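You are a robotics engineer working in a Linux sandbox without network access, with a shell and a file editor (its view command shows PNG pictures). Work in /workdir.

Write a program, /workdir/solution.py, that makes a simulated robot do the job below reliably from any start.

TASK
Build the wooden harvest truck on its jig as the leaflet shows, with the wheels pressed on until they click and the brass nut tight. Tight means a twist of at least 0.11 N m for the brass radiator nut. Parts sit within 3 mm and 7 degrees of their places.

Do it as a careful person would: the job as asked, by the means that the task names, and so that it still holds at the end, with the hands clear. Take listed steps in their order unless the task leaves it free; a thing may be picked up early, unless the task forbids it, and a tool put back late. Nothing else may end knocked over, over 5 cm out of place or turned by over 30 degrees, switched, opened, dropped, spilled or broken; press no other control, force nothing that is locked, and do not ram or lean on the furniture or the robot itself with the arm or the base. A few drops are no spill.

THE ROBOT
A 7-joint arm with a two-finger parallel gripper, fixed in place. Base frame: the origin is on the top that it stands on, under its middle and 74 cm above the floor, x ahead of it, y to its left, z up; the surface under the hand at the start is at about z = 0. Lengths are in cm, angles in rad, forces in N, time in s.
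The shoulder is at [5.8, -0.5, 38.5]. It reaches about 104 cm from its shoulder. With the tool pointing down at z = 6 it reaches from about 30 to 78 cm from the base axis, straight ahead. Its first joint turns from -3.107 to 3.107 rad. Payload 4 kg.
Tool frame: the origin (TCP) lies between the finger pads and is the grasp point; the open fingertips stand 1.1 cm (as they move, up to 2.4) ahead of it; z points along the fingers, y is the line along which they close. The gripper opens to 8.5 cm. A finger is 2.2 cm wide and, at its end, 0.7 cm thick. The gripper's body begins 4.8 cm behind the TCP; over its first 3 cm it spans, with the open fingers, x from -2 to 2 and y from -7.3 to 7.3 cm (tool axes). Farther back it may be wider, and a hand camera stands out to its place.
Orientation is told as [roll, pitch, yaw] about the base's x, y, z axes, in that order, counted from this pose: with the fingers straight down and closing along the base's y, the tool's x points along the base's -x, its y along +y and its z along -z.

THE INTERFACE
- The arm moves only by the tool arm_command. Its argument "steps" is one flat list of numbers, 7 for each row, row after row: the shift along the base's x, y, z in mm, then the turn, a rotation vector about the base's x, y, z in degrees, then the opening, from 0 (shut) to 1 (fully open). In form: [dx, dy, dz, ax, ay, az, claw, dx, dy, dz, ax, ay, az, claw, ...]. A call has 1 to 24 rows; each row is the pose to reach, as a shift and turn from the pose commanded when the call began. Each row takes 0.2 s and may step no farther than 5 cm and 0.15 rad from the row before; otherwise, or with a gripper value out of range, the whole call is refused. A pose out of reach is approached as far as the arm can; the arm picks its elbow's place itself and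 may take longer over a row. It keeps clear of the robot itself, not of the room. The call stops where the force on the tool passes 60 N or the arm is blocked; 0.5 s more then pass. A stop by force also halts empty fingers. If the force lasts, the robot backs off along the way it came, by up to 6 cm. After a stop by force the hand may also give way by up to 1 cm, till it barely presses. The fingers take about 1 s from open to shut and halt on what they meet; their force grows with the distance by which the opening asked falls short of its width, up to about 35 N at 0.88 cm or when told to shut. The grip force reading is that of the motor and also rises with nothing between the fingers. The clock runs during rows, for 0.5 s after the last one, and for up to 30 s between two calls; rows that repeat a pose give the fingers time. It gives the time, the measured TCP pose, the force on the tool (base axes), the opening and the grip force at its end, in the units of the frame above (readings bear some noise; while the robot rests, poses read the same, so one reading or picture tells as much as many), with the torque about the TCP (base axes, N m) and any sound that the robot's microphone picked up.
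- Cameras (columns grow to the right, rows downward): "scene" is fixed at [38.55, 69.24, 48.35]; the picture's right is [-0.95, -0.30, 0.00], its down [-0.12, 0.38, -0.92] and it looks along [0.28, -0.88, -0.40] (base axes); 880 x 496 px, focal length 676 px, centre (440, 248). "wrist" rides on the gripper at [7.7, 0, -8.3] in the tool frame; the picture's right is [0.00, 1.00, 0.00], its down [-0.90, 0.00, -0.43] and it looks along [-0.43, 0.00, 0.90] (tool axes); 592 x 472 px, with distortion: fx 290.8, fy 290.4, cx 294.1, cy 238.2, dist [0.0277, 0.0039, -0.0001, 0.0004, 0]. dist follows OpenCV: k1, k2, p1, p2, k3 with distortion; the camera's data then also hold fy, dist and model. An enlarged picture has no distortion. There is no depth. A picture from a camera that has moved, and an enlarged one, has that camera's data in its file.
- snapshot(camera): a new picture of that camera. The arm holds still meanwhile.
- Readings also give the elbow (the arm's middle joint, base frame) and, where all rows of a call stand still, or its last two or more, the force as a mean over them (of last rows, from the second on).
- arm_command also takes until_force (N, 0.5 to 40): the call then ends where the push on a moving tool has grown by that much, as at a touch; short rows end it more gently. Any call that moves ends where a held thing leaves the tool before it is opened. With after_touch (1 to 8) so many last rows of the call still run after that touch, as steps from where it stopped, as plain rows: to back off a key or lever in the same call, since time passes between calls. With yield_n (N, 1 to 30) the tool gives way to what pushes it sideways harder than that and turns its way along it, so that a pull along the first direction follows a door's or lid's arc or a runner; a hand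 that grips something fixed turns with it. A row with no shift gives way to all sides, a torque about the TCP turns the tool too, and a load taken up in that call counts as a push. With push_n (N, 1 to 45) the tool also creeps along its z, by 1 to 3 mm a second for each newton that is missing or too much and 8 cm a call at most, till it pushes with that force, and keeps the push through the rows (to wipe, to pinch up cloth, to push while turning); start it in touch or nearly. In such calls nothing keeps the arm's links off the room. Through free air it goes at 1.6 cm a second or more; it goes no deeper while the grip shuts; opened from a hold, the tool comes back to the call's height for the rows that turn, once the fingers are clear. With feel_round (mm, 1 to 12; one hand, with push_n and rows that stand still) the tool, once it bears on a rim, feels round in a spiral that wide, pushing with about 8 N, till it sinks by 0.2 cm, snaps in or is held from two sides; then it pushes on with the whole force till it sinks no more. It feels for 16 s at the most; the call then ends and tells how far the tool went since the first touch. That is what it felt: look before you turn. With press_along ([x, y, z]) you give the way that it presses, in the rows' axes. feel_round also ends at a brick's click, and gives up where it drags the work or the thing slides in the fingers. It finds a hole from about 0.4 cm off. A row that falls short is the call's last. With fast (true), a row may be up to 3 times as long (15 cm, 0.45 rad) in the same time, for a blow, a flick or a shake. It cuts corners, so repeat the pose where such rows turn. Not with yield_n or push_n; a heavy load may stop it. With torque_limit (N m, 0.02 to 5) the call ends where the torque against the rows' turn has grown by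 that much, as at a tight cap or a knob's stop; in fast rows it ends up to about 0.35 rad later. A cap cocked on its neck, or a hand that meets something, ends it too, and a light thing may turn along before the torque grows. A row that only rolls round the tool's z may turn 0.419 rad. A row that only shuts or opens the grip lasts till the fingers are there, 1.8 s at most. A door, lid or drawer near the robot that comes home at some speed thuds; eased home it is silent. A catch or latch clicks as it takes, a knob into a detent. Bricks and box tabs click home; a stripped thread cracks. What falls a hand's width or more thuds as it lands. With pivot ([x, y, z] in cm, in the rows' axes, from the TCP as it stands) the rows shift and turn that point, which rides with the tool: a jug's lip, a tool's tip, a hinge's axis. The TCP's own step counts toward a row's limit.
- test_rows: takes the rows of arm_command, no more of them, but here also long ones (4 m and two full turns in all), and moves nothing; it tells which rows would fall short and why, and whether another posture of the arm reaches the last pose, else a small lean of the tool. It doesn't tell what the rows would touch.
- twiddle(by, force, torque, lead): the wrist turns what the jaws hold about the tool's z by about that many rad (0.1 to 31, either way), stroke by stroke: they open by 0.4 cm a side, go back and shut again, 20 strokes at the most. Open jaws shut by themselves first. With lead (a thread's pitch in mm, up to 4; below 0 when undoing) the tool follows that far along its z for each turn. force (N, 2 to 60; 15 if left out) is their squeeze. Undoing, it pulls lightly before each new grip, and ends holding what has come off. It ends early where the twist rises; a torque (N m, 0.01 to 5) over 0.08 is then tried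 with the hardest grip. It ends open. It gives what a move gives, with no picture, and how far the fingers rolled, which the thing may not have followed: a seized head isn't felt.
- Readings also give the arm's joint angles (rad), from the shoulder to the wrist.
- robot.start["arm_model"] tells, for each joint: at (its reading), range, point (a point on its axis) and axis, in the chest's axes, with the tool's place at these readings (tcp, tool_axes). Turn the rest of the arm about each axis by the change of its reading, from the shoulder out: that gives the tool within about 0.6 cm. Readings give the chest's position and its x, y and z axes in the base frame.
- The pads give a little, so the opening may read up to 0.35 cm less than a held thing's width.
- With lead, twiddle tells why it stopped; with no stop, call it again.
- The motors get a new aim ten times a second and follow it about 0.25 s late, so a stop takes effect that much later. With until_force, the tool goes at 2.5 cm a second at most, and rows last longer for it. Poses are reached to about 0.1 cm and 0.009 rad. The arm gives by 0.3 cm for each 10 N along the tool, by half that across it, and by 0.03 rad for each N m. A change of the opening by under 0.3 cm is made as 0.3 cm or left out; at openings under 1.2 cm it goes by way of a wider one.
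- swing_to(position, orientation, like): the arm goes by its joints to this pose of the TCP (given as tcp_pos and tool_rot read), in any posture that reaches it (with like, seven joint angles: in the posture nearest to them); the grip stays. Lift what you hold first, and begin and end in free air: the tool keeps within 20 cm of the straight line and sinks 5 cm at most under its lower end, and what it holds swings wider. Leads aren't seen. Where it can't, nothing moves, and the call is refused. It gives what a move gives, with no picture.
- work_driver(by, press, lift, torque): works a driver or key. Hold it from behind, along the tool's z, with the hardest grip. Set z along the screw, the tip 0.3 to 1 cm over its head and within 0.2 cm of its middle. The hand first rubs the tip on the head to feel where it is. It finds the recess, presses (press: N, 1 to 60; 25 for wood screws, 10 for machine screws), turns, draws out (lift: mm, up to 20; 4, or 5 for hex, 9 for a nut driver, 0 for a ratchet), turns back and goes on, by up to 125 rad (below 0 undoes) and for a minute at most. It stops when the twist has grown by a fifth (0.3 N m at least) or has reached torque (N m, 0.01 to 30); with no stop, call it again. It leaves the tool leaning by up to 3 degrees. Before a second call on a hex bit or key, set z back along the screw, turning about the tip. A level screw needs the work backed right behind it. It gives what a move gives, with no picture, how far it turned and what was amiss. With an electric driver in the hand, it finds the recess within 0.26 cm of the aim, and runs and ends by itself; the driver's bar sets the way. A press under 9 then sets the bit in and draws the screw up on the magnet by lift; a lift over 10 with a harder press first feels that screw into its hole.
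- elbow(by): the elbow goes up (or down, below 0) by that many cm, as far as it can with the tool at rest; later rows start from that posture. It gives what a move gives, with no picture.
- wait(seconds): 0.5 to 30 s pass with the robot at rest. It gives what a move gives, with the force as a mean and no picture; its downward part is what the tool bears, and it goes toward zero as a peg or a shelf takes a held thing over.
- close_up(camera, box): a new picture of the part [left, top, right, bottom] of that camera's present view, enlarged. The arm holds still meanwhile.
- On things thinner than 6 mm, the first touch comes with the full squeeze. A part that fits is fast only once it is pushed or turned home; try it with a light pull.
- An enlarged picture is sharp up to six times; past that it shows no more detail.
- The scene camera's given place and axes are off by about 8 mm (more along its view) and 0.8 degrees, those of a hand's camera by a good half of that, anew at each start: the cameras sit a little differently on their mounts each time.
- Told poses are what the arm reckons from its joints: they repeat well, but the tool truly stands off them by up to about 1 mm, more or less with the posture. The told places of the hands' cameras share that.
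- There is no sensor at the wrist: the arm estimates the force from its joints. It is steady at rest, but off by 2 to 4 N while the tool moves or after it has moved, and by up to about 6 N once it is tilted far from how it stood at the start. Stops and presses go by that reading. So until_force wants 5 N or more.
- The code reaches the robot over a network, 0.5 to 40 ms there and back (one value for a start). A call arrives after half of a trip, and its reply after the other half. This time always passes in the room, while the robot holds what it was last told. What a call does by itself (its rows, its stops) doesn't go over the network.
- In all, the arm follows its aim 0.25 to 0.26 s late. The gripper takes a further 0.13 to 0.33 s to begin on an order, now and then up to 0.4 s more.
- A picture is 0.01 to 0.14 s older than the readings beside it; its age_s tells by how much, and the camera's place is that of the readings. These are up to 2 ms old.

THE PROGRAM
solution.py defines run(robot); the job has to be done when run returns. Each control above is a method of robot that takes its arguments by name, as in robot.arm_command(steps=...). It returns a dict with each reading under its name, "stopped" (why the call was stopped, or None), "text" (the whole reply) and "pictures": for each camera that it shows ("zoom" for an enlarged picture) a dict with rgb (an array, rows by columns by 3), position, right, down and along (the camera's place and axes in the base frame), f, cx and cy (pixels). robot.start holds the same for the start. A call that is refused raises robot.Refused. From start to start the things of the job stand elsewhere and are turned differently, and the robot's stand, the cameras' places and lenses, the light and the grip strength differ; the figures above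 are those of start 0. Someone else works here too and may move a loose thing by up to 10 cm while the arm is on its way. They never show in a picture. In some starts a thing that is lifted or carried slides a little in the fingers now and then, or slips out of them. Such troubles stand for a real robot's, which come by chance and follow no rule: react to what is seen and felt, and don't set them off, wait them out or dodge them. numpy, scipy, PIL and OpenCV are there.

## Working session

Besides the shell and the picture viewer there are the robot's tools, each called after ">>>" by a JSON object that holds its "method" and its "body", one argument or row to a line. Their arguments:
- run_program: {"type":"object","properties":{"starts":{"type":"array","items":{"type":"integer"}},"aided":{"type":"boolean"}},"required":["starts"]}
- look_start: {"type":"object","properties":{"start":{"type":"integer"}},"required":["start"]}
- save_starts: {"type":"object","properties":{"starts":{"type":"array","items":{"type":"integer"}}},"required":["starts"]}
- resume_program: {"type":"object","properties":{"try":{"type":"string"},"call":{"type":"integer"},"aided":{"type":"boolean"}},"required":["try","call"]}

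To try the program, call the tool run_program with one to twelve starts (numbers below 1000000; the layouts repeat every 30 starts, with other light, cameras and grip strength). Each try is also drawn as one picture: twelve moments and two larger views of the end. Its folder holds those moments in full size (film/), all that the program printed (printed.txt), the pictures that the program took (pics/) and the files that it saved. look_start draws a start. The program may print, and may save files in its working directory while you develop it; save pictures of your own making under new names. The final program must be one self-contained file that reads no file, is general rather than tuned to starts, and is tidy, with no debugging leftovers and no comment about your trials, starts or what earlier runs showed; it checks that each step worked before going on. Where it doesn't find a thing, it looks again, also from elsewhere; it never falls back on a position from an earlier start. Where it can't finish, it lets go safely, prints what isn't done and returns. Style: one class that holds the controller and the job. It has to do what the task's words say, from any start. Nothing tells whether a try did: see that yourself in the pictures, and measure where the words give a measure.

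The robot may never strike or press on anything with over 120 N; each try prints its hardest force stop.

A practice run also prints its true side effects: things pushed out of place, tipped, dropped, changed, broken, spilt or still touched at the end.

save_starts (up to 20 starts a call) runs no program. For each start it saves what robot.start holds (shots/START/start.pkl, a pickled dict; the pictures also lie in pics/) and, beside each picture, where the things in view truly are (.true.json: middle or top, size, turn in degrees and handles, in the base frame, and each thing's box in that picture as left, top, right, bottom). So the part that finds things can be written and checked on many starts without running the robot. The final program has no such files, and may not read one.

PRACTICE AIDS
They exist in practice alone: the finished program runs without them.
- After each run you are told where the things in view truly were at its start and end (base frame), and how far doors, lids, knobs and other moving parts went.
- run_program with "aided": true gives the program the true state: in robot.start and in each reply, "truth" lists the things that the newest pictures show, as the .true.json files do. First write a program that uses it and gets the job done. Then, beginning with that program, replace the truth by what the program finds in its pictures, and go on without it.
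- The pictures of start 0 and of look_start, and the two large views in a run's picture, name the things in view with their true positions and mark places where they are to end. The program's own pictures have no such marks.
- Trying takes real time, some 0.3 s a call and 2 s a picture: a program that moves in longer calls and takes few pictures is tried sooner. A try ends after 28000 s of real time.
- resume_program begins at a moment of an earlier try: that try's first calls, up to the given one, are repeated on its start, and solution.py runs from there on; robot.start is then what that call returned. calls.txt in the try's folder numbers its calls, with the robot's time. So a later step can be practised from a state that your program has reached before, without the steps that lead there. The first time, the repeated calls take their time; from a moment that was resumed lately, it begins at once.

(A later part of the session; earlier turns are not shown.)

```bash
cd /workdir; cat dev/src/10_head.py dev/src/20_parts.py dev/src/30_arm.py
```

```text
"""Builds the wooden harvest truck on its jig, in the order of the leaflet.

Lengths are in cm and poses are 4 x 4 matrices. Parts are located by fitting their outlines to
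pictures of the hand camera, which is first calibrated on the holes in the chassis.
"""
from heapq import heappop, heappush
from itertools import product
from types import SimpleNamespace

import cv2
import numpy as np
from scipy.ndimage import gaussian_filter
from scipy.optimize import least_squares
from scipy.spatial.transform import Rotation

inv, norm, pi = np.linalg.inv, np.linalg.norm, np.pi


# Geometry.

def frame(at=(0, 0, 0), turn=(0, 0, 0)):
    """The pose with this origin and this rotation vector."""
    pose = np.eye(4)
    pose[:3, :3] = Rotation.from_rotvec(turn).as_matrix()
    pose[:3, 3] = at
    return pose


def about(axis, angle):
    """The turn about one of the axes, or a stack of them for an array of angles."""
    pose = np.tile(np.eye(4), np.shape(angle) + (1, 1))
    a, b = (axis + 1) % 3, (axis + 2) % 3
    pose[..., a, a] = pose[..., b, b] = np.cos(angle)
    pose[..., b, a], pose[..., a, b] = np.sin(angle), -np.sin(angle)
    return pose


def shifted(pose, shift):
    """The pose moved by a shift along the outer axes."""
    pose = np.array(pose)
    pose[..., :3, 3] += shift
    return pose


def flat(x=0.0, y=0.0, z=0.0, yaw=0.0):
    """An upright pose."""
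    return shifted(about(2, yaw), (x, y, z))


def apply(pose, points):
    """The points, given in the frame of a pose (or of each pose of a stack), in the outer frame."""
    origin = pose[..., None, :3, 3] if pose.ndim > 2 else pose[:3, 3]
    return np.asarray(points, float) @ np.swapaxes(pose[..., :3, :3], -1, -2) + origin


def turn_between(a, b):
    """The rotation vector, in the outer axes, that turns pose a into pose b."""
    return Rotation.from_matrix(b[:3, :3] @ a[:3, :3].T).as_rotvec()


def heading(pose):
    return np.arctan2(pose[1, 0], pose[0, 0])


def wrapped(angle):
    return (angle + pi) % (2 * pi) - pi


def rounded(corners, radius):
    """Points whose hull is that of the corners, grown by the radius."""
    around, up = np.meshgrid(np.arange(16) * pi / 8, np.linspace(-pi / 2, pi / 2, 9))
    ball = np.stack([np.cos(around) * np.cos(up), np.sin(around) * np.cos(up), np.sin(up)], -1)
    points = np.asarray(corners, float)[:, None] + radius * ball.reshape(-1, 3)
    return np.unique(points.reshape(-1, 3).round(6), axis=0)


def block(low, high, radius=0.0):
    """Points of a box, with rounded edges if a radius is given."""
    corners = np.array(list(product(*zip(np.add(low, radius), np.subtract(high, radius)))))
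    return rounded(corners, radius) if radius else corners


def turned(profile, at=(0, 0, 0), axis=2, count=40):
    """Points of a turned piece, from (radius, height) pairs along one of the axes."""
    angle = np.arange(count) * 2 * pi / count
    rings = [np.c_[r * np.cos(angle), r * np.sin(angle), np.full(count, h)] for r, h in profile]
    return np.roll(np.concatenate(rings), axis - 2, axis=1) + at


def box(low, high):
    """A solid box, as its pose and half sizes."""
    return flat(*np.add(low, high) / 2), np.subtract(high, low) / 2


def drum(radius, half_length, at, axis=2):
    """A solid cylinder along y or z, as its pose, radius and half length."""
    return flat(*at) @ about(0, (2 - axis) * pi / 2), np.array([radius, half_length])


def placed(pose, solids):
    return [(pose @ place, half) for place, half in solids]


def clearance(centres, radii, solids):
    """The least gap between the solids and each set of balls in a stack, up to 3 cm."""
    gap = np.full(len(centres), 3.0)
    low, high = (centres - radii[:, None]).min(1), (centres + radii[:, None]).max(1)
    for pose, half in solids:
        reach = np.abs(pose[:3, :3]) @ half[[0, -2, -1]] + 3
        near = ((low < pose[:3, 3] + reach) & (high > pose[:3, 3] - reach)).all(1)
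        local = np.abs((centres[near] - pose[:3, 3]) @ pose[:3, :3])
        if len(half) == 2:
            local = np.stack([np.hypot(local[..., 0], local[..., 1]), local[..., 2]], -1)
        out = local - half
        distance = norm(np.maximum(out, 0), axis=-1) + np.minimum(out.max(-1), 0)
        gap[near] = np.minimum(gap[near], (distance - radii).min(-1))
    return gap


def hidden(eye, points, solids):
    """Which of the points lie behind one of the solids, seen from the eye."""
    covered = np.zeros(len(points), bool)
    for pose, half in solids:
        origin = (eye - pose[:3, 3]) @ pose[:3, :3]
        ways = (points - eye) @ pose[:3, :3] + 1e-9
        a, b = (half[[0, -2, -1]] - origin) / ways, (-half[[0, -2, -1]] - origin) / ways
        enter, leave = np.minimum(a, b).max(1).clip(0), np.maximum(a, b).min(1).clip(None, 1)
        inside = enter < leave
        if len(half) == 2:
            nearest = np.clip(-ways[:, :2] @ origin[:2] / (ways[:, :2] ** 2).sum(1), enter, leave)
            inside &= norm(origin[:2] + nearest[:, None] * ways[:, :2], axis=1) < half[0]
        covered |= inside
    return covered


def grown(solids, by):
    return [(pose, half + by) for pose, half in solids]


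# The robot.

UP = np.array([0.0, 0.0, 1.0])
TOOL_DOWN = np.diag([-1.0, 1.0, -1.0, 1.0])
FULL_OPENING, SPARE, RELEASE = 8.5, 1.1, 0.55
SHOULDER = np.array([6.0, 0.0, 38.5])
UPPER_ARM, FOREARM, HAND = 42.08, 31.43, 30.95
SHOULDER_OFFSET, ELBOW_OFFSET = -1.17, 1.28
JOINT_LOW = np.array([-3.05, -2.2, -3.05, 0.2, -3.05, -2.04, -3.05])
JOINT_HIGH = np.array([3.05, 2.2, 3.05, 2.53, 3.05, 2.04, 3.05])
CAMERA_TILT = 0.445
CAMERA = flat(7.7, 0, -8.3) @ about(1, -CAMERA_TILT) @ about(2, pi / 2)
SWIVELS = np.array([0, 0.3, -0.3, 0.6, -0.6, 1.0, -1.0])
STAND = [box((-10.5, -13.5, 6.5), (12.7, 21.5, 10.5)), drum(10, 3.5, (0, 0, 3.5)),
         drum(4, 40, (-5, 17.5, 50)), drum(6.5, 17, (6, 0, 27))]


def fingertip(width):
    """How far the fingertips stand ahead of the TCP at this opening."""
    return np.sqrt(5.75 ** 2 - (width / 2 - 0.55) ** 2) - 3.3


def hand_balls(width):
    """Balls (x, y, z, radius) that fill the hand at this opening, in the tool frame."""
    tip, inner = fingertip(width), width / 2
    pad = [(x, inner + y, tip - z, 0.1) for x, y, z in product((-1, 0, 1), (0.1, 0.65), (0.1, 0.9, 1.8, 2.7, 3.65))]
    back = [(x, inner + 0.95, tip - z, 0.5) for x, z in product((-0.4, 0.4), (1.1, 2.0, 3.0))]
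    swing = np.array([inner - 0.55, tip + 3.3])
    links = [(x, 1.32 + share * swing[0], -7.7 + share * swing[1], 0.65)
             for x, share in product((-1.35, 0, 1.35), (0.4, 0.7, 1.0))]
    outer = [(0, inner + 1.7, tip - 4.2, 1.1), (0, inner + 2, tip - 6.2, 1.3), (0, 5.3, -7.5, 2)]
    finger = np.array(pad + back + links + outer)
    palm = [(x, y, -6, 1.2) for x, y in product((-1, 1), (-1.2, 1.2))]
    body = [(0, 0, -10.5, 4.3), (0, 0, -15, 5.1), (0, 0, -20, 5.1), (0, 0, -25, 5.3), (0, 0, -HAND, 6.5),
            (-4.8, -1, -8.9, 2), (-4.8, 1, -8.9, 2), (-4.8, 0, -11.5, 2.4), (8.3, 0, -9.8, 2.9),
            (6.3, -3, -15.5, 3), (6.3, 0, -15.5, 3), (6.3, 3, -15.5, 3)]
    return np.concatenate([finger, finger * [1, -1, 1, 1], palm, body])


def hand_solids(width):
    """What of the hand may block its camera's view at this opening, in the tool frame."""
    tip, inner = fingertip(width), width / 2
    link = flat(0, 1.32, -7.7) @ about(0, -np.arctan2(inner - 0.55, tip + 3.3))
    finger = [box((-1.2, inner - 0.04, tip - 3.9), (1.2, inner + 0.9, tip + 0.1)),
              box((-1.4, inner + 0.5, tip - 5), (1.4, inner + 1.7, tip - 0.2))]
    finger += placed(link, [box((-2.05, -0.55, 0), (2.05, 4, 6.4))])
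    return finger + placed(about(2, pi), finger) + [box((-2.2, -3, -9), (2.2, 3, -4.5))]


def arm_frames(joints):
    """The poses of the elbow and of the tool for a stack of joint angles."""
    q = np.moveaxis(joints, -1, 0)
    upper = flat(*SHOULDER) @ about(2, q[0]) @ about(1, q[1]) @ flat(y=SHOULDER_OFFSET) @ about(2, -q[2])
    elbow = upper @ flat(0, ELBOW_OFFSET, UPPER_ARM) @ about(1, q[3])
    wrist = elbow @ flat(z=FOREARM) @ about(2, -q[4]) @ about(1, q[5]) @ about(2, -q[6])
    return elbow, wrist @ flat(z=HAND, yaw=pi)


def arm_joints(poses, swivel):
    """Joint angles for a stack of tool poses with the third joint given; NaN where out of reach."""
    x, y, z = np.moveaxis(poses[..., :3, 3] - HAND * poses[..., :3, 2] - SHOULDER, -1, 0)
    cos, sin = np.cos(swivel), np.sin(swivel)
    a, b = 2 * UPPER_ARM * FOREARM, -2 * SHOULDER_OFFSET * FOREARM * sin
    c = (x * x + y * y + z * z - UPPER_ARM ** 2 - FOREARM ** 2 - SHOULDER_OFFSET ** 2 - ELBOW_OFFSET ** 2
         - 2 * SHOULDER_OFFSET * ELBOW_OFFSET * cos)
    with np.errstate(invalid='ignore'):
        bend = np.arctan2(b, a) + np.arccos(c / np.hypot(a, b))
        ahead = cos * FOREARM * np.sin(bend) + sin * ELBOW_OFFSET
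        aside = cos * ELBOW_OFFSET - sin * FOREARM * np.sin(bend) + SHOULDER_OFFSET
        out = np.sqrt(x * x + y * y - aside * aside)
    turn = np.arctan2(y, x) - np.arctan2(aside, out)
    lean = np.arctan2(out, z) - np.arctan2(ahead, UPPER_ARM + FOREARM * np.cos(bend))
    forearm = about(2, turn) @ about(1, lean) @ about(2, -swivel) @ about(1, bend)
    wrist = np.swapaxes(forearm, -1, -2) @ poses @ about(2, pi)
    side = np.where(wrist[..., 0, 2] < -0.7 * np.abs(wrist[..., 1, 2]), -1, 1)
    return np.stack([turn, lean, np.broadcast_to(swivel, turn.shape), bend,
                     -np.arctan2(side * wrist[..., 1, 2], side * wrist[..., 0, 2]),
                     side * np.arccos(np.clip(wrist[..., 2, 2], -1, 1)),
                     -np.arctan2(side * wrist[..., 2, 1], -side * wrist[..., 2, 0])], -1)


def strain(joints):
    """How awkward each posture of a stack is; infinite where the arm cannot take it."""
    room = np.minimum(joints - JOINT_LOW, JOINT_HIGH - joints)
    cost = np.abs(joints[..., 2]) + 4 * (np.maximum(0.35 - room, 0) ** 2).sum(-1) / 0.35
    cost += 3 * np.maximum(0.3 - np.abs(joints[..., 5]), 0)
    return np.where((room > 0.04).all(-1), cost, np.inf)


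# The work. An outline is a set of points with, for a flat mark, the way that it faces. A colour is
# the range of log(red / green), log(blue / green) and log(brightness), less those of the table.

TINTS = np.float32([[1, 0, 1 / 3], [-1, -1, 1 / 3], [0, 1, 1 / 3]])
TILTS = np.radians(np.arange(-64, 65, 8))
ONCE, TWICE, ROUND = about(2, [0]), about(2, [0, pi]), about(2, np.arange(24) * pi / 12)
CUBE = np.array([frame(turn=turn) for turn in Rotation.create_group('O').as_rotvec()])
BOTH, ACROSS = (0, pi), (pi / 2, -pi / 2)
MAKESHIFT, TABLE_SLACK = 4.0, 0.35


def body(points):
    return np.asarray(points, float), None


def mark(corners, facing):
    corners = np.asarray(corners, float)
    return np.concatenate(np.linspace(corners, np.roll(corners, 1, 0), 12)), np.asarray(facing, float)


def top(half_x, half_y, z, x=0.0):
    return mark([(x + a * half_x, b * half_y, z) for a, b in ((1, 1), (1, -1), (-1, -1), (-1, 1))], UP)


def ring(radius, at, axis=2, side=1):
    return turned([(radius, 0)], at, axis), side * np.eye(3)[axis]


def holes(*places):
    return [ring(0.34, (x, 0, 0), side=-1) for x in places]


def pegs(spacing):
    return [body(turned([(0.3, -0.05), (0.3, -0.86), (0.16, -1.1)], (x, 0, 0), count=16)) for x in (spacing, -spacing)]


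def peg_solids(spacing):
    return [drum(0.3, 0.55, (x, 0, -0.55)) for x in (spacing, -spacing)]


def grips(width, low, lead, spots=(0,), yaws=(0,), cost=0.0):
    """Grips from above, as (tool pose in the frame of a part, width, cost), that reach down to the height low.

    The fingers close along y, turned by each of the yaws; they bear on the spots across that line,
    about lead behind their tips, and are tilted about it in every way.
    """
    return [(about(2, yaw) @ flat(spot - lead * np.sin(tilt), 0, low + 1.1 * abs(np.sin(tilt))) @ about(1, tilt)
             @ TOOL_DOWN @ flat(z=-fingertip(width)), width, cost + 0.3 * abs(spot) + abs(tilt))
            for yaw, spot, tilt in product(yaws, spots, TILTS)]


def makeshift_grips(hull, skin, axes, yaws):
    """Grips from every side that close along the y of these axes, for a part that has fallen over."""
    hull, skin = apply(inv(axes), hull), apply(inv(axes), skin)
    low, high = hull.min(0), hull.max(0)
    faces = [hull[np.abs(hull[:, 1] - end[1]) < 0.011] for end in (low, high)]
    first, last = np.max([face.min(0) for face in faces], 0), np.min([face.max(0) for face in faces], 0)
    face = np.array(list(product(np.linspace(first[0], last[0], 15), [0], np.linspace(first[2], last[2], 15))))
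    width, found = high[1] - low[1], []
    for tilt in np.arange(24) * pi / 12 if width < FULL_OPENING - 0.4 else ():
        hand = flat(*(low + high) / 2) @ about(1, tilt)
        x, _, z = apply(inv(hand), face).T
        floors = [(hand[axis, :3] * side, apply(inv(hand), skin)) for axis, side in product((0, 2), (1, -1))]
        for aside in np.linspace(x.min() - 0.7, x.max() + 0.7, 9)[1:-1] if np.ptp(x) > 3 else np.linspace(x.min() - 0.8, x.max() + 0.8, 7):
            near = z[np.abs(x - aside) < 0.9].min()
            depths = [near + bite for bite in (0.5, 1.0, 1.8)]
            depths += [((points @ down).max() - 0.12 - aside * down[0] - 1.1 * abs(down[0])) / down[2] for down, points in floors if down[2] > 0.4]
            for depth in depths:
                bite = np.minimum(1.1 - np.abs(x - aside), depth - z)
                if bite.max() > 0.2 and depth - near < 3.5:
                    lever = np.hypot(x[bite > 0].mean(), z[bite > 0].mean())
                    cost = MAKESHIFT + 4 * max(0.7 - bite.max(), 0) + 0.4 * lever
                    found += [(axes @ hand @ flat(aside, 0, depth - fingertip(width), yaw), width, cost) for yaw in yaws]
    return found


def kind(name, colours, outlines, solids, symmetries=ONCE, entry=(0, 0, 0), slack=0.0, holds=()):
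    """A kind of thing; its first outline is its main body.

    Entry leads from its place on the truck to where it is just clear of its pins; from slack above
    that place it slides home by itself. Spin is the axis of a round thing, and the rests are the
    ways in which it can lie on the table.
    """
    spin = np.sign(turn_between(*symmetries[:2]).round(3)) * (len(symmetries) > 2) if len(symmetries) > 1 else np.zeros(3)
    hull, whole = outlines[0][0], np.concatenate([points for points, _ in outlines])
    skin = whole[np.unique((whole @ rounded([(0, 0, 0)], 1).T).argmax(0))]
    middle, rests = (hull.min(0) + hull.max(0)) / 2, []
    for turn in (np.eye(4), *about(0, [pi / 2, -pi / 2]), *about(1, [pi / 2, -pi / 2]), about(0, pi)):
        if all((symmetries[:, :3, :3] @ turn[2, :3] @ rest[2, :3]).max() < 0.9 for rest in rests):
            rests.append(shifted(turn, -apply(turn, skin).min(0) * UP - apply(turn, middle) * [1, 1, 0]))
    holds = sum(holds, [])
    for axes in (about(2, pi / 2), np.eye(4), about(0, pi / 2))[:1 if spin.any() else 3] if holds else ():
        holds += makeshift_grips(hull, skin, axes, BOTH if len(symmetries) == 1 or axes[2, 1] > 0.5 else [0])
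< truncated lines 322-346 >
...radius, (0, 0.8 * side, 0), 1, side) for radius, side in product((1.9, 1.42, 0.5), (1, -1))],
    [drum(2.5, 0.55, (0, 0, 0), axis=1), drum(2.25, 0.8, (0, 0, 0), axis=1)],
    np.concatenate([turn @ about(1, np.arange(36) * pi / 18) for turn in TWICE]), (0, 1.5, 0), 0,
    [grips(5.0, -1.75, 1.75, (0.4, -0.4), ACROSS[:1]), grips(5.0, -0.9, 0.9, (0.4, -0.4), ACROSS[:1], cost=1.5)])
CAB = kind(
    'cab', TEAL,
    [body(rounded([(x, y, z) for y in (-2.58, 2.58) for x, z in
                   ((-2.48, 0.3), (2.48, 0.3), (2.48, 6.28), (-1.5, 6.28), (-2.48, 3.7))], 0.32)),
     mark([(2.81, -1.6, 4.4), (2.81, 1.6, 4.4), (2.81, 1.6, 5.75), (2.81, -1.6, 5.75)], (1, 0, 0)),
     mark([(-2.72, -2.3, 4.1), (-2.72, 2.3, 4.1), (-1.93, 2.3, 6.1), (-1.93, -2.3, 6.1)], (-0.93, 0, 0.37))]
    + [mark([(x, 2.91 * side, z) for x, z in ((-2.08, 3.9), (-1.27, 5.9), (1.91, 5.9), (1.91, 3.9))], (0, side, 0))
       for side in (1, -1)] + holes(1.2, -1.2),
    [box((-2.8, -2.9, 0), (2.8, 2.9, 4.2)), box((-1.9, -2.9, 3), (2.8, 2.9, 6.6))], ONCE, (0, 0, 1.3), 0.5,
    [grips(5.8, 3.5, 1.2, (0, 1.2, -1.2), BOTH), grips(5.6, 1.2, 1.0, (1.6, -1.6), ACROSS, cost=1)])
GRILLE = kind(
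    'grille', [(-0.15, 0.0), (0.08, 0.3), (-1.0, 0.3)],
    [body(block((-2.8, -0.4, 0), (2.8, 0.4, 3.2), 0.22)),
     mark([(x, 0.43, z) for x, z in ((-1.3, 0.35), (1.3, 0.35), (1.3, 2.77), (-1.3, 2.77))], (0, 1, 0))] + pegs(1.4)
    + [body(turned([(0.57, 0.4), (0.5, 0.52), (0.3, 0.63)], (x, 0, 2.1), axis=1)) for x in (2.05, -2.05)],
    [box((-2.8, -0.4, 0), (2.8, 0.4, 3.2))] + peg_solids(1.4), ONCE, (0, 0, 1.1), 0.5,
    [grips(0.8, 0.8, 1.0, (0, 1.5, -1.5), BOTH), grips(5.6, 0.6, 1.0, (0,), ACROSS, cost=1)])
HOOD = kind(
    'hood', TEAL, [body(block((-3.2, -2.4, 0), (3.2, 2.4, 3.4), 0.72)), ring(0.34, (-1.2, 0, 3.4))] + holes(-1.2, 1.6),
    [(flat(z=1.7), np.array([2.9, 2.1, 1.4]) + bulge) for bulge in 0.3 * np.eye(3)], ONCE, (0, 0, 4.2), 0.6,
    [grips(4.8, 0.5, 1.0, (0, 1.3, -1.3), BOTH), grips(4.8, 1.2, 0.7, (0, 1.3, -1.3), BOTH, cost=0.6),
     grips(6.4, 0.8, 0.9, (0,), ACROSS, cost=0.8)])
NUT = kind(
    'nut', [(0.0, 0.35), (-1.7, -0.5), (-1.6, 0.2)],
    [body(turned([(1.036, 0), (1.036, 1.09), (0.8, 1.57)])), ring(0.8, (0, 0, 1.57))] + holes(0),
    [drum(1.04, 0.55, (0, 0, 0.55)), drum(0.8, 0.8, (0, 0, 0.8))], ROUND, (0, 0, 0.8), 0,
    [grips(2.08, 0.14, 0.4)])
BALE = kind(
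    'bale', [(0.0, 0.14), (-0.65, -0.25), (-0.55, 0.3)],
    [body(block((-4, -1.9, 0), (4, 1.9, 1.6), 0.32)), ring(0.35, (2, 0, 1.6)), ring(0.35, (-2, 0, 1.6))],
    [box((-4, -1.9, 0), (4, 1.9, 1.6))], TWICE, (0, 0, 2.9), 0.6,
    [grips(3.8, 0.14, 0.6, (0, 2.3, -2.3)), grips(8.0, 0.14, 0.6, (0,), ACROSS[:1], cost=2)])
SIDE = kind(
    'side', [(0.16, 0.42), (-0.55, -0.15), (-1.6, -0.2)],
    [body(block((-4.2, -0.19, 0), (4.2, 0.19, 2.8), 0.08)), top(4.18, 0.17, 2.77)]
    + [body(block((x - 0.35, -0.35, 0), (x + 0.35, 0.35, 2.8), 0.08)) for x in (-2.9, 0, 2.9)] + pegs(2.9),
    [box((-4.2, -0.19, 0), (4.2, 0.19, 2.8))] + [box((x - 0.35, -0.35, 0), (x + 0.35, 0.35, 2.8)) for x in (-2.9, 0, 2.9)]
    + peg_solids(2.9), TWICE, (0, 0, 1.1), 0.55, [grips(0.7, 1.25, 0.7, (0, 2.9, -2.9))])
TAILGATE = kind(
    'tailgate', CREAM + SHADED_CREAM + ORANGE_RED,
    [body(block((-2.8, -0.35, 0), (2.8, 0.35, 2.6), 0.16)), top(2.78, 0.33, 2.52)] + pegs(1.2),
    [box((-2.8, -0.35, 0), (2.8, 0.35, 2.6))] + peg_solids(1.2), TWICE, (0, 0, 1.1), 0.55,
    [grips(0.7, 1.25, 0.6, (0, 1.5, -1.5)), grips(5.6, 0.5, 0.9, (0,), ACROSS[:1], cost=0.6)])
ORANGE, WHITE = (
    kind(name, colour,
         [body(turned([(1.75 * (1 - abs(z) ** 3.33) ** 0.3, 1.525 * (1 + z)) for z in np.sin(np.linspace(-1.5, 1.5, 19))])),
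          body(turned([(0.49, 3.02), (0.22, 3.9)])), ring(0.22, (0, 0, 3.9))] + holes(0),
         [drum(1.75, 0.9, (0, 0, 1.52)), drum(1.2, 1.52, (0, 0, 1.52)), drum(0.25, 0.45, (0, 0, 3.45))], ROUND, (0, 0, 1.3), 0.7,
         [grips(3.55, 0.7, 0.8), grips(3.55, 1.2, 0.4, cost=1.5)])
    for name, colour in (('orange pumpkin', ORANGE_RED), ('white pumpkin', PALE)))

# The frame of the chassis lies in the middle of its deck, with x toward the tailgate.
DECK_HEIGHT, THREAD = 4.2, 0.6
PINS = [(-8.3, 4.2), (-5.5, 1.3), (-2.1, 1.3), (0.3, 1.3), (4.4, 2.9), (8.4, 2.9)]
AXLES = [(x, side) for side in (1, -1) for x in (-7.3, 6.9)]
CHASSIS = kind(
    'chassis', [(0.05, 0.2), (-0.12, 0.06), (-1.0, -0.3)],
    [top(11.7, 3, 0)]
    + [ring(0.29, (x, side * y, 0)) for x, y in ((-10.9, 1.4), (3.5, 2.45), (9.3, 2.45), (11.15, 1.2)) for side in (1, -1)]
    + [body(turned([(0.3, 0), (0.3, height - 0.24), (0.17, height)], (x, 0, 0), count=16)) for x, height in PINS],
    [box((-11.7, -3, -4.2), (11.7, 3, 0)), box((-2.2, -3.9, -4.2), (2.2, 3.9, -0.3)),
     box((-12.7, -1.6, -4.2), (12.7, 1.6, -0.3)), box((-15, -1.6, -4.2), (15, 1.6, -3.4))]
    + [drum(0.3, height / 2, (x, 0, height / 2)) for x, height in PINS]
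    + [drum(0.3, 0.9, (x, 3.9 * side, -0.7), axis=1) for x, side in AXLES])
TABLE, WALL = box((-200, -200, -10), (200, 200, -DECK_HEIGHT)), box((-200, 44, -10), (200, 60, 200))
LEAFLET = kind(
    'leaflet', PALE, [mark([(-21, -9.65, 0.2), (21, -9.65, 0.2), (21, 3.7, 26.5), (-21, 3.7, 26.5)], (0, -0.89, 0.45))],
    [box((-21, -9.65, 0), (21, 9.65, 0.3)), (flat(0, -2.9, 13.3) @ about(0, -0.47), np.array([21, 0.2, 14.9]))])

# The racks, and where the parts stand in them.
WHEEL_SLOTS = [(WHEEL, flat(0, y, 3.3)) for y in (-6, -2, 2, 6)]
PANEL_SLOTS = [(part, flat(0, y, 1.8)) for part, y in ((GRILLE, 5.7), (TAILGATE, 1.9), (SIDE, -1.9), (SIDE, -5.7))]
WHEEL_RACK = kind('wheel rack', DARK, [top(3.2, 8.2, 1.3)], [box((-3.2, -8.2, 0), (3.2, 8.2, 1.3))], TWICE)
WHEEL_RACK.patches = [body(apply(slot, WHEEL.outlines[0][0])) for _, slot in WHEEL_SLOTS]
PANEL_RACK = kind('panel rack', [(0.06, 0.42), (-0.55, -0.07), (-1.6, 0.2)], [top(5.6, 7.5, 1.8)],
                  [box((-5.6, -7.5, 0), (5.6, 7.5, 1.8))])

# The leaflet's steps: each part, and its place in the frame of the chassis.
STEPS = [(WHEEL, flat(x, 4.1 * side, -0.7, 0 if side > 0 else pi)) for x, side in AXLES] + [
    (CAB, flat(-0.9)), (GRILLE, flat(-10.9, yaw=pi / 2)), (HOOD, flat(-7.1)), (NUT, flat(-8.3, 0, 3.4)),
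    (BALE, flat(6.4)), (SIDE, flat(6.4, 2.45)), (SIDE, flat(6.4, -2.45)), (TAILGATE, flat(11.15, yaw=pi / 2)),
    (ORANGE, flat(4.4, 0, 1.6)), (WHITE, flat(8.4, 0, 1.6))]

# How far a fit may be expected to move a pose: along x, y and z, then about them.
ON_TABLE = np.array([1, 1, 0.03, 0.003, 0.003, 0.5])
GRIPPED = np.array([0.04, 0.1, 0.04, 0.006, 0.015, 0.01])
SLID = np.array([0.03, 0.1, 0.3, 0.006, 0.015, 0.01])
LEVEL = np.array([1, 1, 0.5, 0.01, 0.01, 0.1])
NEARLY = np.array([0.1, 0.1, 0.1, 0.003, 0.003, 0.01])
SEATED = np.array([0.04, 0.04, 0.2, 0.03, 0.03, 0.05])
FREE = np.array([1, 1, 1, 0.4, 0.4, 0.4])


class Setback(Exception):
    """A step did not work out as planned."""


class Impasse(Exception):
    """The job cannot be finished."""


class Part(SimpleNamespace):
    """A thing on the table: its kind, its pose and, once it is fitted, its place on the truck.

    A wheel that has clicked and a nut that is tight are fast.
    """

    __eq__ = object.__eq__
    place, lost, fast = None, False, False


class TruckBuilder:
    """Controls the robot and does the job."""

    def __init__(self, robot):
        self.robot = robot
        self.now = robot.start
        self.aimed = self.tool()
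        self.claw = 1.0
        self.mount_error = np.eye(4)
        self.chassis = None
        self.table_tint = np.zeros(3)
        self.screens = list(STAND)
        self.parts = []
        self.held = self.width = self.gripped = self.in_hand = self.leant = None

    # Moving the arm.

    def call(self, control, **arguments):
        try:
            self.now = getattr(self.robot, control)(**arguments)
        except self.robot.Refused as refusal:
            raise Setback(str(refusal))
        return self.now['stopped']

    def tool(self):
        pose = flat(*self.now['tcp_pos'])
        pose[:3, :3] = Rotation.from_euler('xyz', self.now['tool_rot']).as_matrix()
        return pose @ TOOL_DOWN

    def opening(self):
        return min(self.now['opening'], FULL_OPENING)

    def feel(self, pose, step=2.0, **options):
        """Moves the tool straight toward a pose, by rows of about this step; tells what stopped it."""
        start = self.aimed
        by, turn = pose[:3, 3] - start[:3, 3], turn_between(start, pose)
        count = int(np.clip(np.ceil(max(norm(by) / step, norm(turn) / 0.1)), 1, 24))
        rows = [[*10 * by * share, *np.degrees(turn) * share, self.claw] for share in np.arange(1, count + 1) / count]
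        stopped = self.call('arm_command', steps=np.ravel(rows).tolist(), **options)
        self.aimed = pose
        if stopped and "row's line" in stopped:
            self.aimed = shifted(pose, by * (self.tool() - pose)[:3, 3].dot(by) / by.dot(by))
        elif stopped or norm((self.tool() - pose)[:3, 3]) > 0.6:
            self.aimed = self.tool()
            stopped = stopped or 'the arm falls short'
        return stopped

    def move(self, pose, step=2.0, **options):
        """Moves the tool straight to a pose, through free air."""
        stopped = self.feel(pose, step, **options)
        if stopped:
            raise Setback(stopped)

    def open(self, width):
        self.claw = float(np.clip(width / FULL_OPENING, 0, 1))
        self.feel(self.aimed)

    def obstacles(self, but=(), table=True):
        """The solids of everything whose place is known."""
        fixed = [] if self.chassis is None else placed(self.chassis, [WALL] + [TABLE] * table + CHASSIS.solids)
        return fixed + self.screens + [solid for part in self.parts if part not in (self.held, *but) and not part.lost
                                       for solid in placed(part.pose, part.kind.solids)]

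    def load(self):
        """Balls that fill the hand and what it holds, in the tool frame."""
        balls = hand_balls(self.opening())
        if self.held:
            balls = np.r_[balls, np.c_[apply(self.in_hand, self.held.kind.skin), np.zeros(len(self.held.kind.skin))]]
        return balls

    def room(self, joints):
        """The gap between the room and the arm with its load, for each posture of a stack."""
        elbow, tool = arm_frames(joints)
        balls = self.load()
        centres = np.concatenate([apply(tool, balls[:, :3]), apply(elbow, np.outer([0, 10, 20], UP))], 1)
        return clearance(centres, np.r_[balls[:, 3], 6, 5.5, 5.5], self.obstacles())

    def posture(self, pose):
        """The easiest joint angles for a pose."""
        options = arm_joints(pose[None], SWIVELS)
        cost = strain(options) + 0.05 * np.abs(options - self.now['joint angles']).sum(1)
        cost[np.isfinite(cost)] += 5 * np.maximum(1 - self.room(options[np.isfinite(cost)]), 0)
        if np.isinf(cost.min()):
            raise Setback('a pose is out of reach')
        return options[cost.argmin()]

    def way_is_clear(self, start, end):
        """Whether the joints can go straight from one posture to another."""
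        ends = arm_frames(np.array([start, end]))[1][:, :3, 3]
        count = int(norm(ends[1] - ends[0]) / 1.5 + np.abs(end - start).max() / 0.1) + 3
        joints = np.linspace(start, end, count)
        path = arm_frames(joints)[1][:, :3, 3]
        if norm(path - np.linspace(*ends, count), axis=1).max() > 14 or path[:, 2].min() < ends[:, 2].min() - 3:
            return False
        gap = self.room(joints)
        leeway = [gap[k] - 0.15 + 0.2 * norm(path - path[k], axis=1) for k in (0, -1)]
        return (gap >= np.minimum(2.0, np.minimum(*leeway))).all()

    def route(self, start, end):
        """The shortest clear chain of postures from start to end, by way of raised ones."""
        stops = []
        for joints in (start, end):
            pose = arm_frames(joints)[1]
            raised = [shifted(pose, way * far) for way in (UP, -pose[:3, 2]) for far in (4, 9, 18, 30)]
            stops += list(arm_joints(np.array(raised), joints[2]))
        for share, height in product((0.25, 0.5, 0.75), (10, 18, 36)):
            between = arm_frames(start + share * (end - start))[1]
            between[2, 3] = height
            stops.append(arm_joints(between, 0.0))
            if self.chassis is not None:
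                between[:2, 3] = (between[:2, 3] + self.chassis[:2, 3]) / 2
                stops.append(arm_joints(between, 0.0))
        stops = np.array(stops)[np.isfinite(strain(np.array(stops)))]
        stops = np.r_[[start, end], stops[self.room(stops) >= 2.0]]
        places = arm_frames(stops)[1][:, :3, 3]
        queue, reached = [(0.0, [0])], set()
        while queue:
            length, chain = heappop(queue)
            last = chain[-1]
            if last in reached or (last and not self.way_is_clear(stops[chain[-2]], stops[last])):
                continue
            if last == 1:
                return stops[chain[1:]]
            reached.add(last)
            legs = 10 + norm(places - places[last], axis=1) + 6 * np.abs(stops - stops[last]).max(1)
            for stop in set(range(len(stops))) - reached:
                heappush(queue, (length + legs[stop], chain + [stop]))
        raise Setback('there is no clear way')

    def travel(self, pose):
        """Takes the tool to a pose in free air, round everything that is known."""
        route = self.route(np.array(self.now['joint angles']), self.posture(pose))
        for stop, joints in zip([*arm_frames(route[:-1])[1], pose], route):
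            self.swing(stop, joints)
        self.call('wait', seconds=0.5)

    def swing(self, pose, joints):
        """Goes by the joints to a pose and posture; a way that is refused is taken in two halves."""
        start = np.array(self.now['joint angles'])
        angles = Rotation.from_matrix((pose @ TOOL_DOWN)[:3, :3]).as_euler('xyz')
        try:
            stopped = self.call('swing_to', position=pose[:3, 3].tolist(), orientation=angles.tolist(), like=joints.tolist())
        except Setback:
            if np.abs(joints - start).max() < 0.2:
                raise
            self.swing(arm_frames((start + joints) / 2)[1], (start + joints) / 2)
            return self.swing(pose, joints)
        self.aimed = self.tool() if stopped else pose
        if stopped:
            raise Setback(stopped)

    def above(self, pose):
        """The lowest pose over this one at which the hand and its load are in free air."""
        poses = np.array([shifted(pose, UP * height) for height in np.arange(1.5, 12, 0.75)])
        poses = poses[np.isfinite(strain(arm_joints(poses[:, None], SWIVELS)).min(1))]
        if not len(poses):
            raise Setback('a pose is out of reach')
        balls = self.load()
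        gap = clearance(apply(poses, balls[:, :3]), balls[:, 3], self.obstacles())
        return poses[np.minimum(gap, 2.3).argmax()]
```

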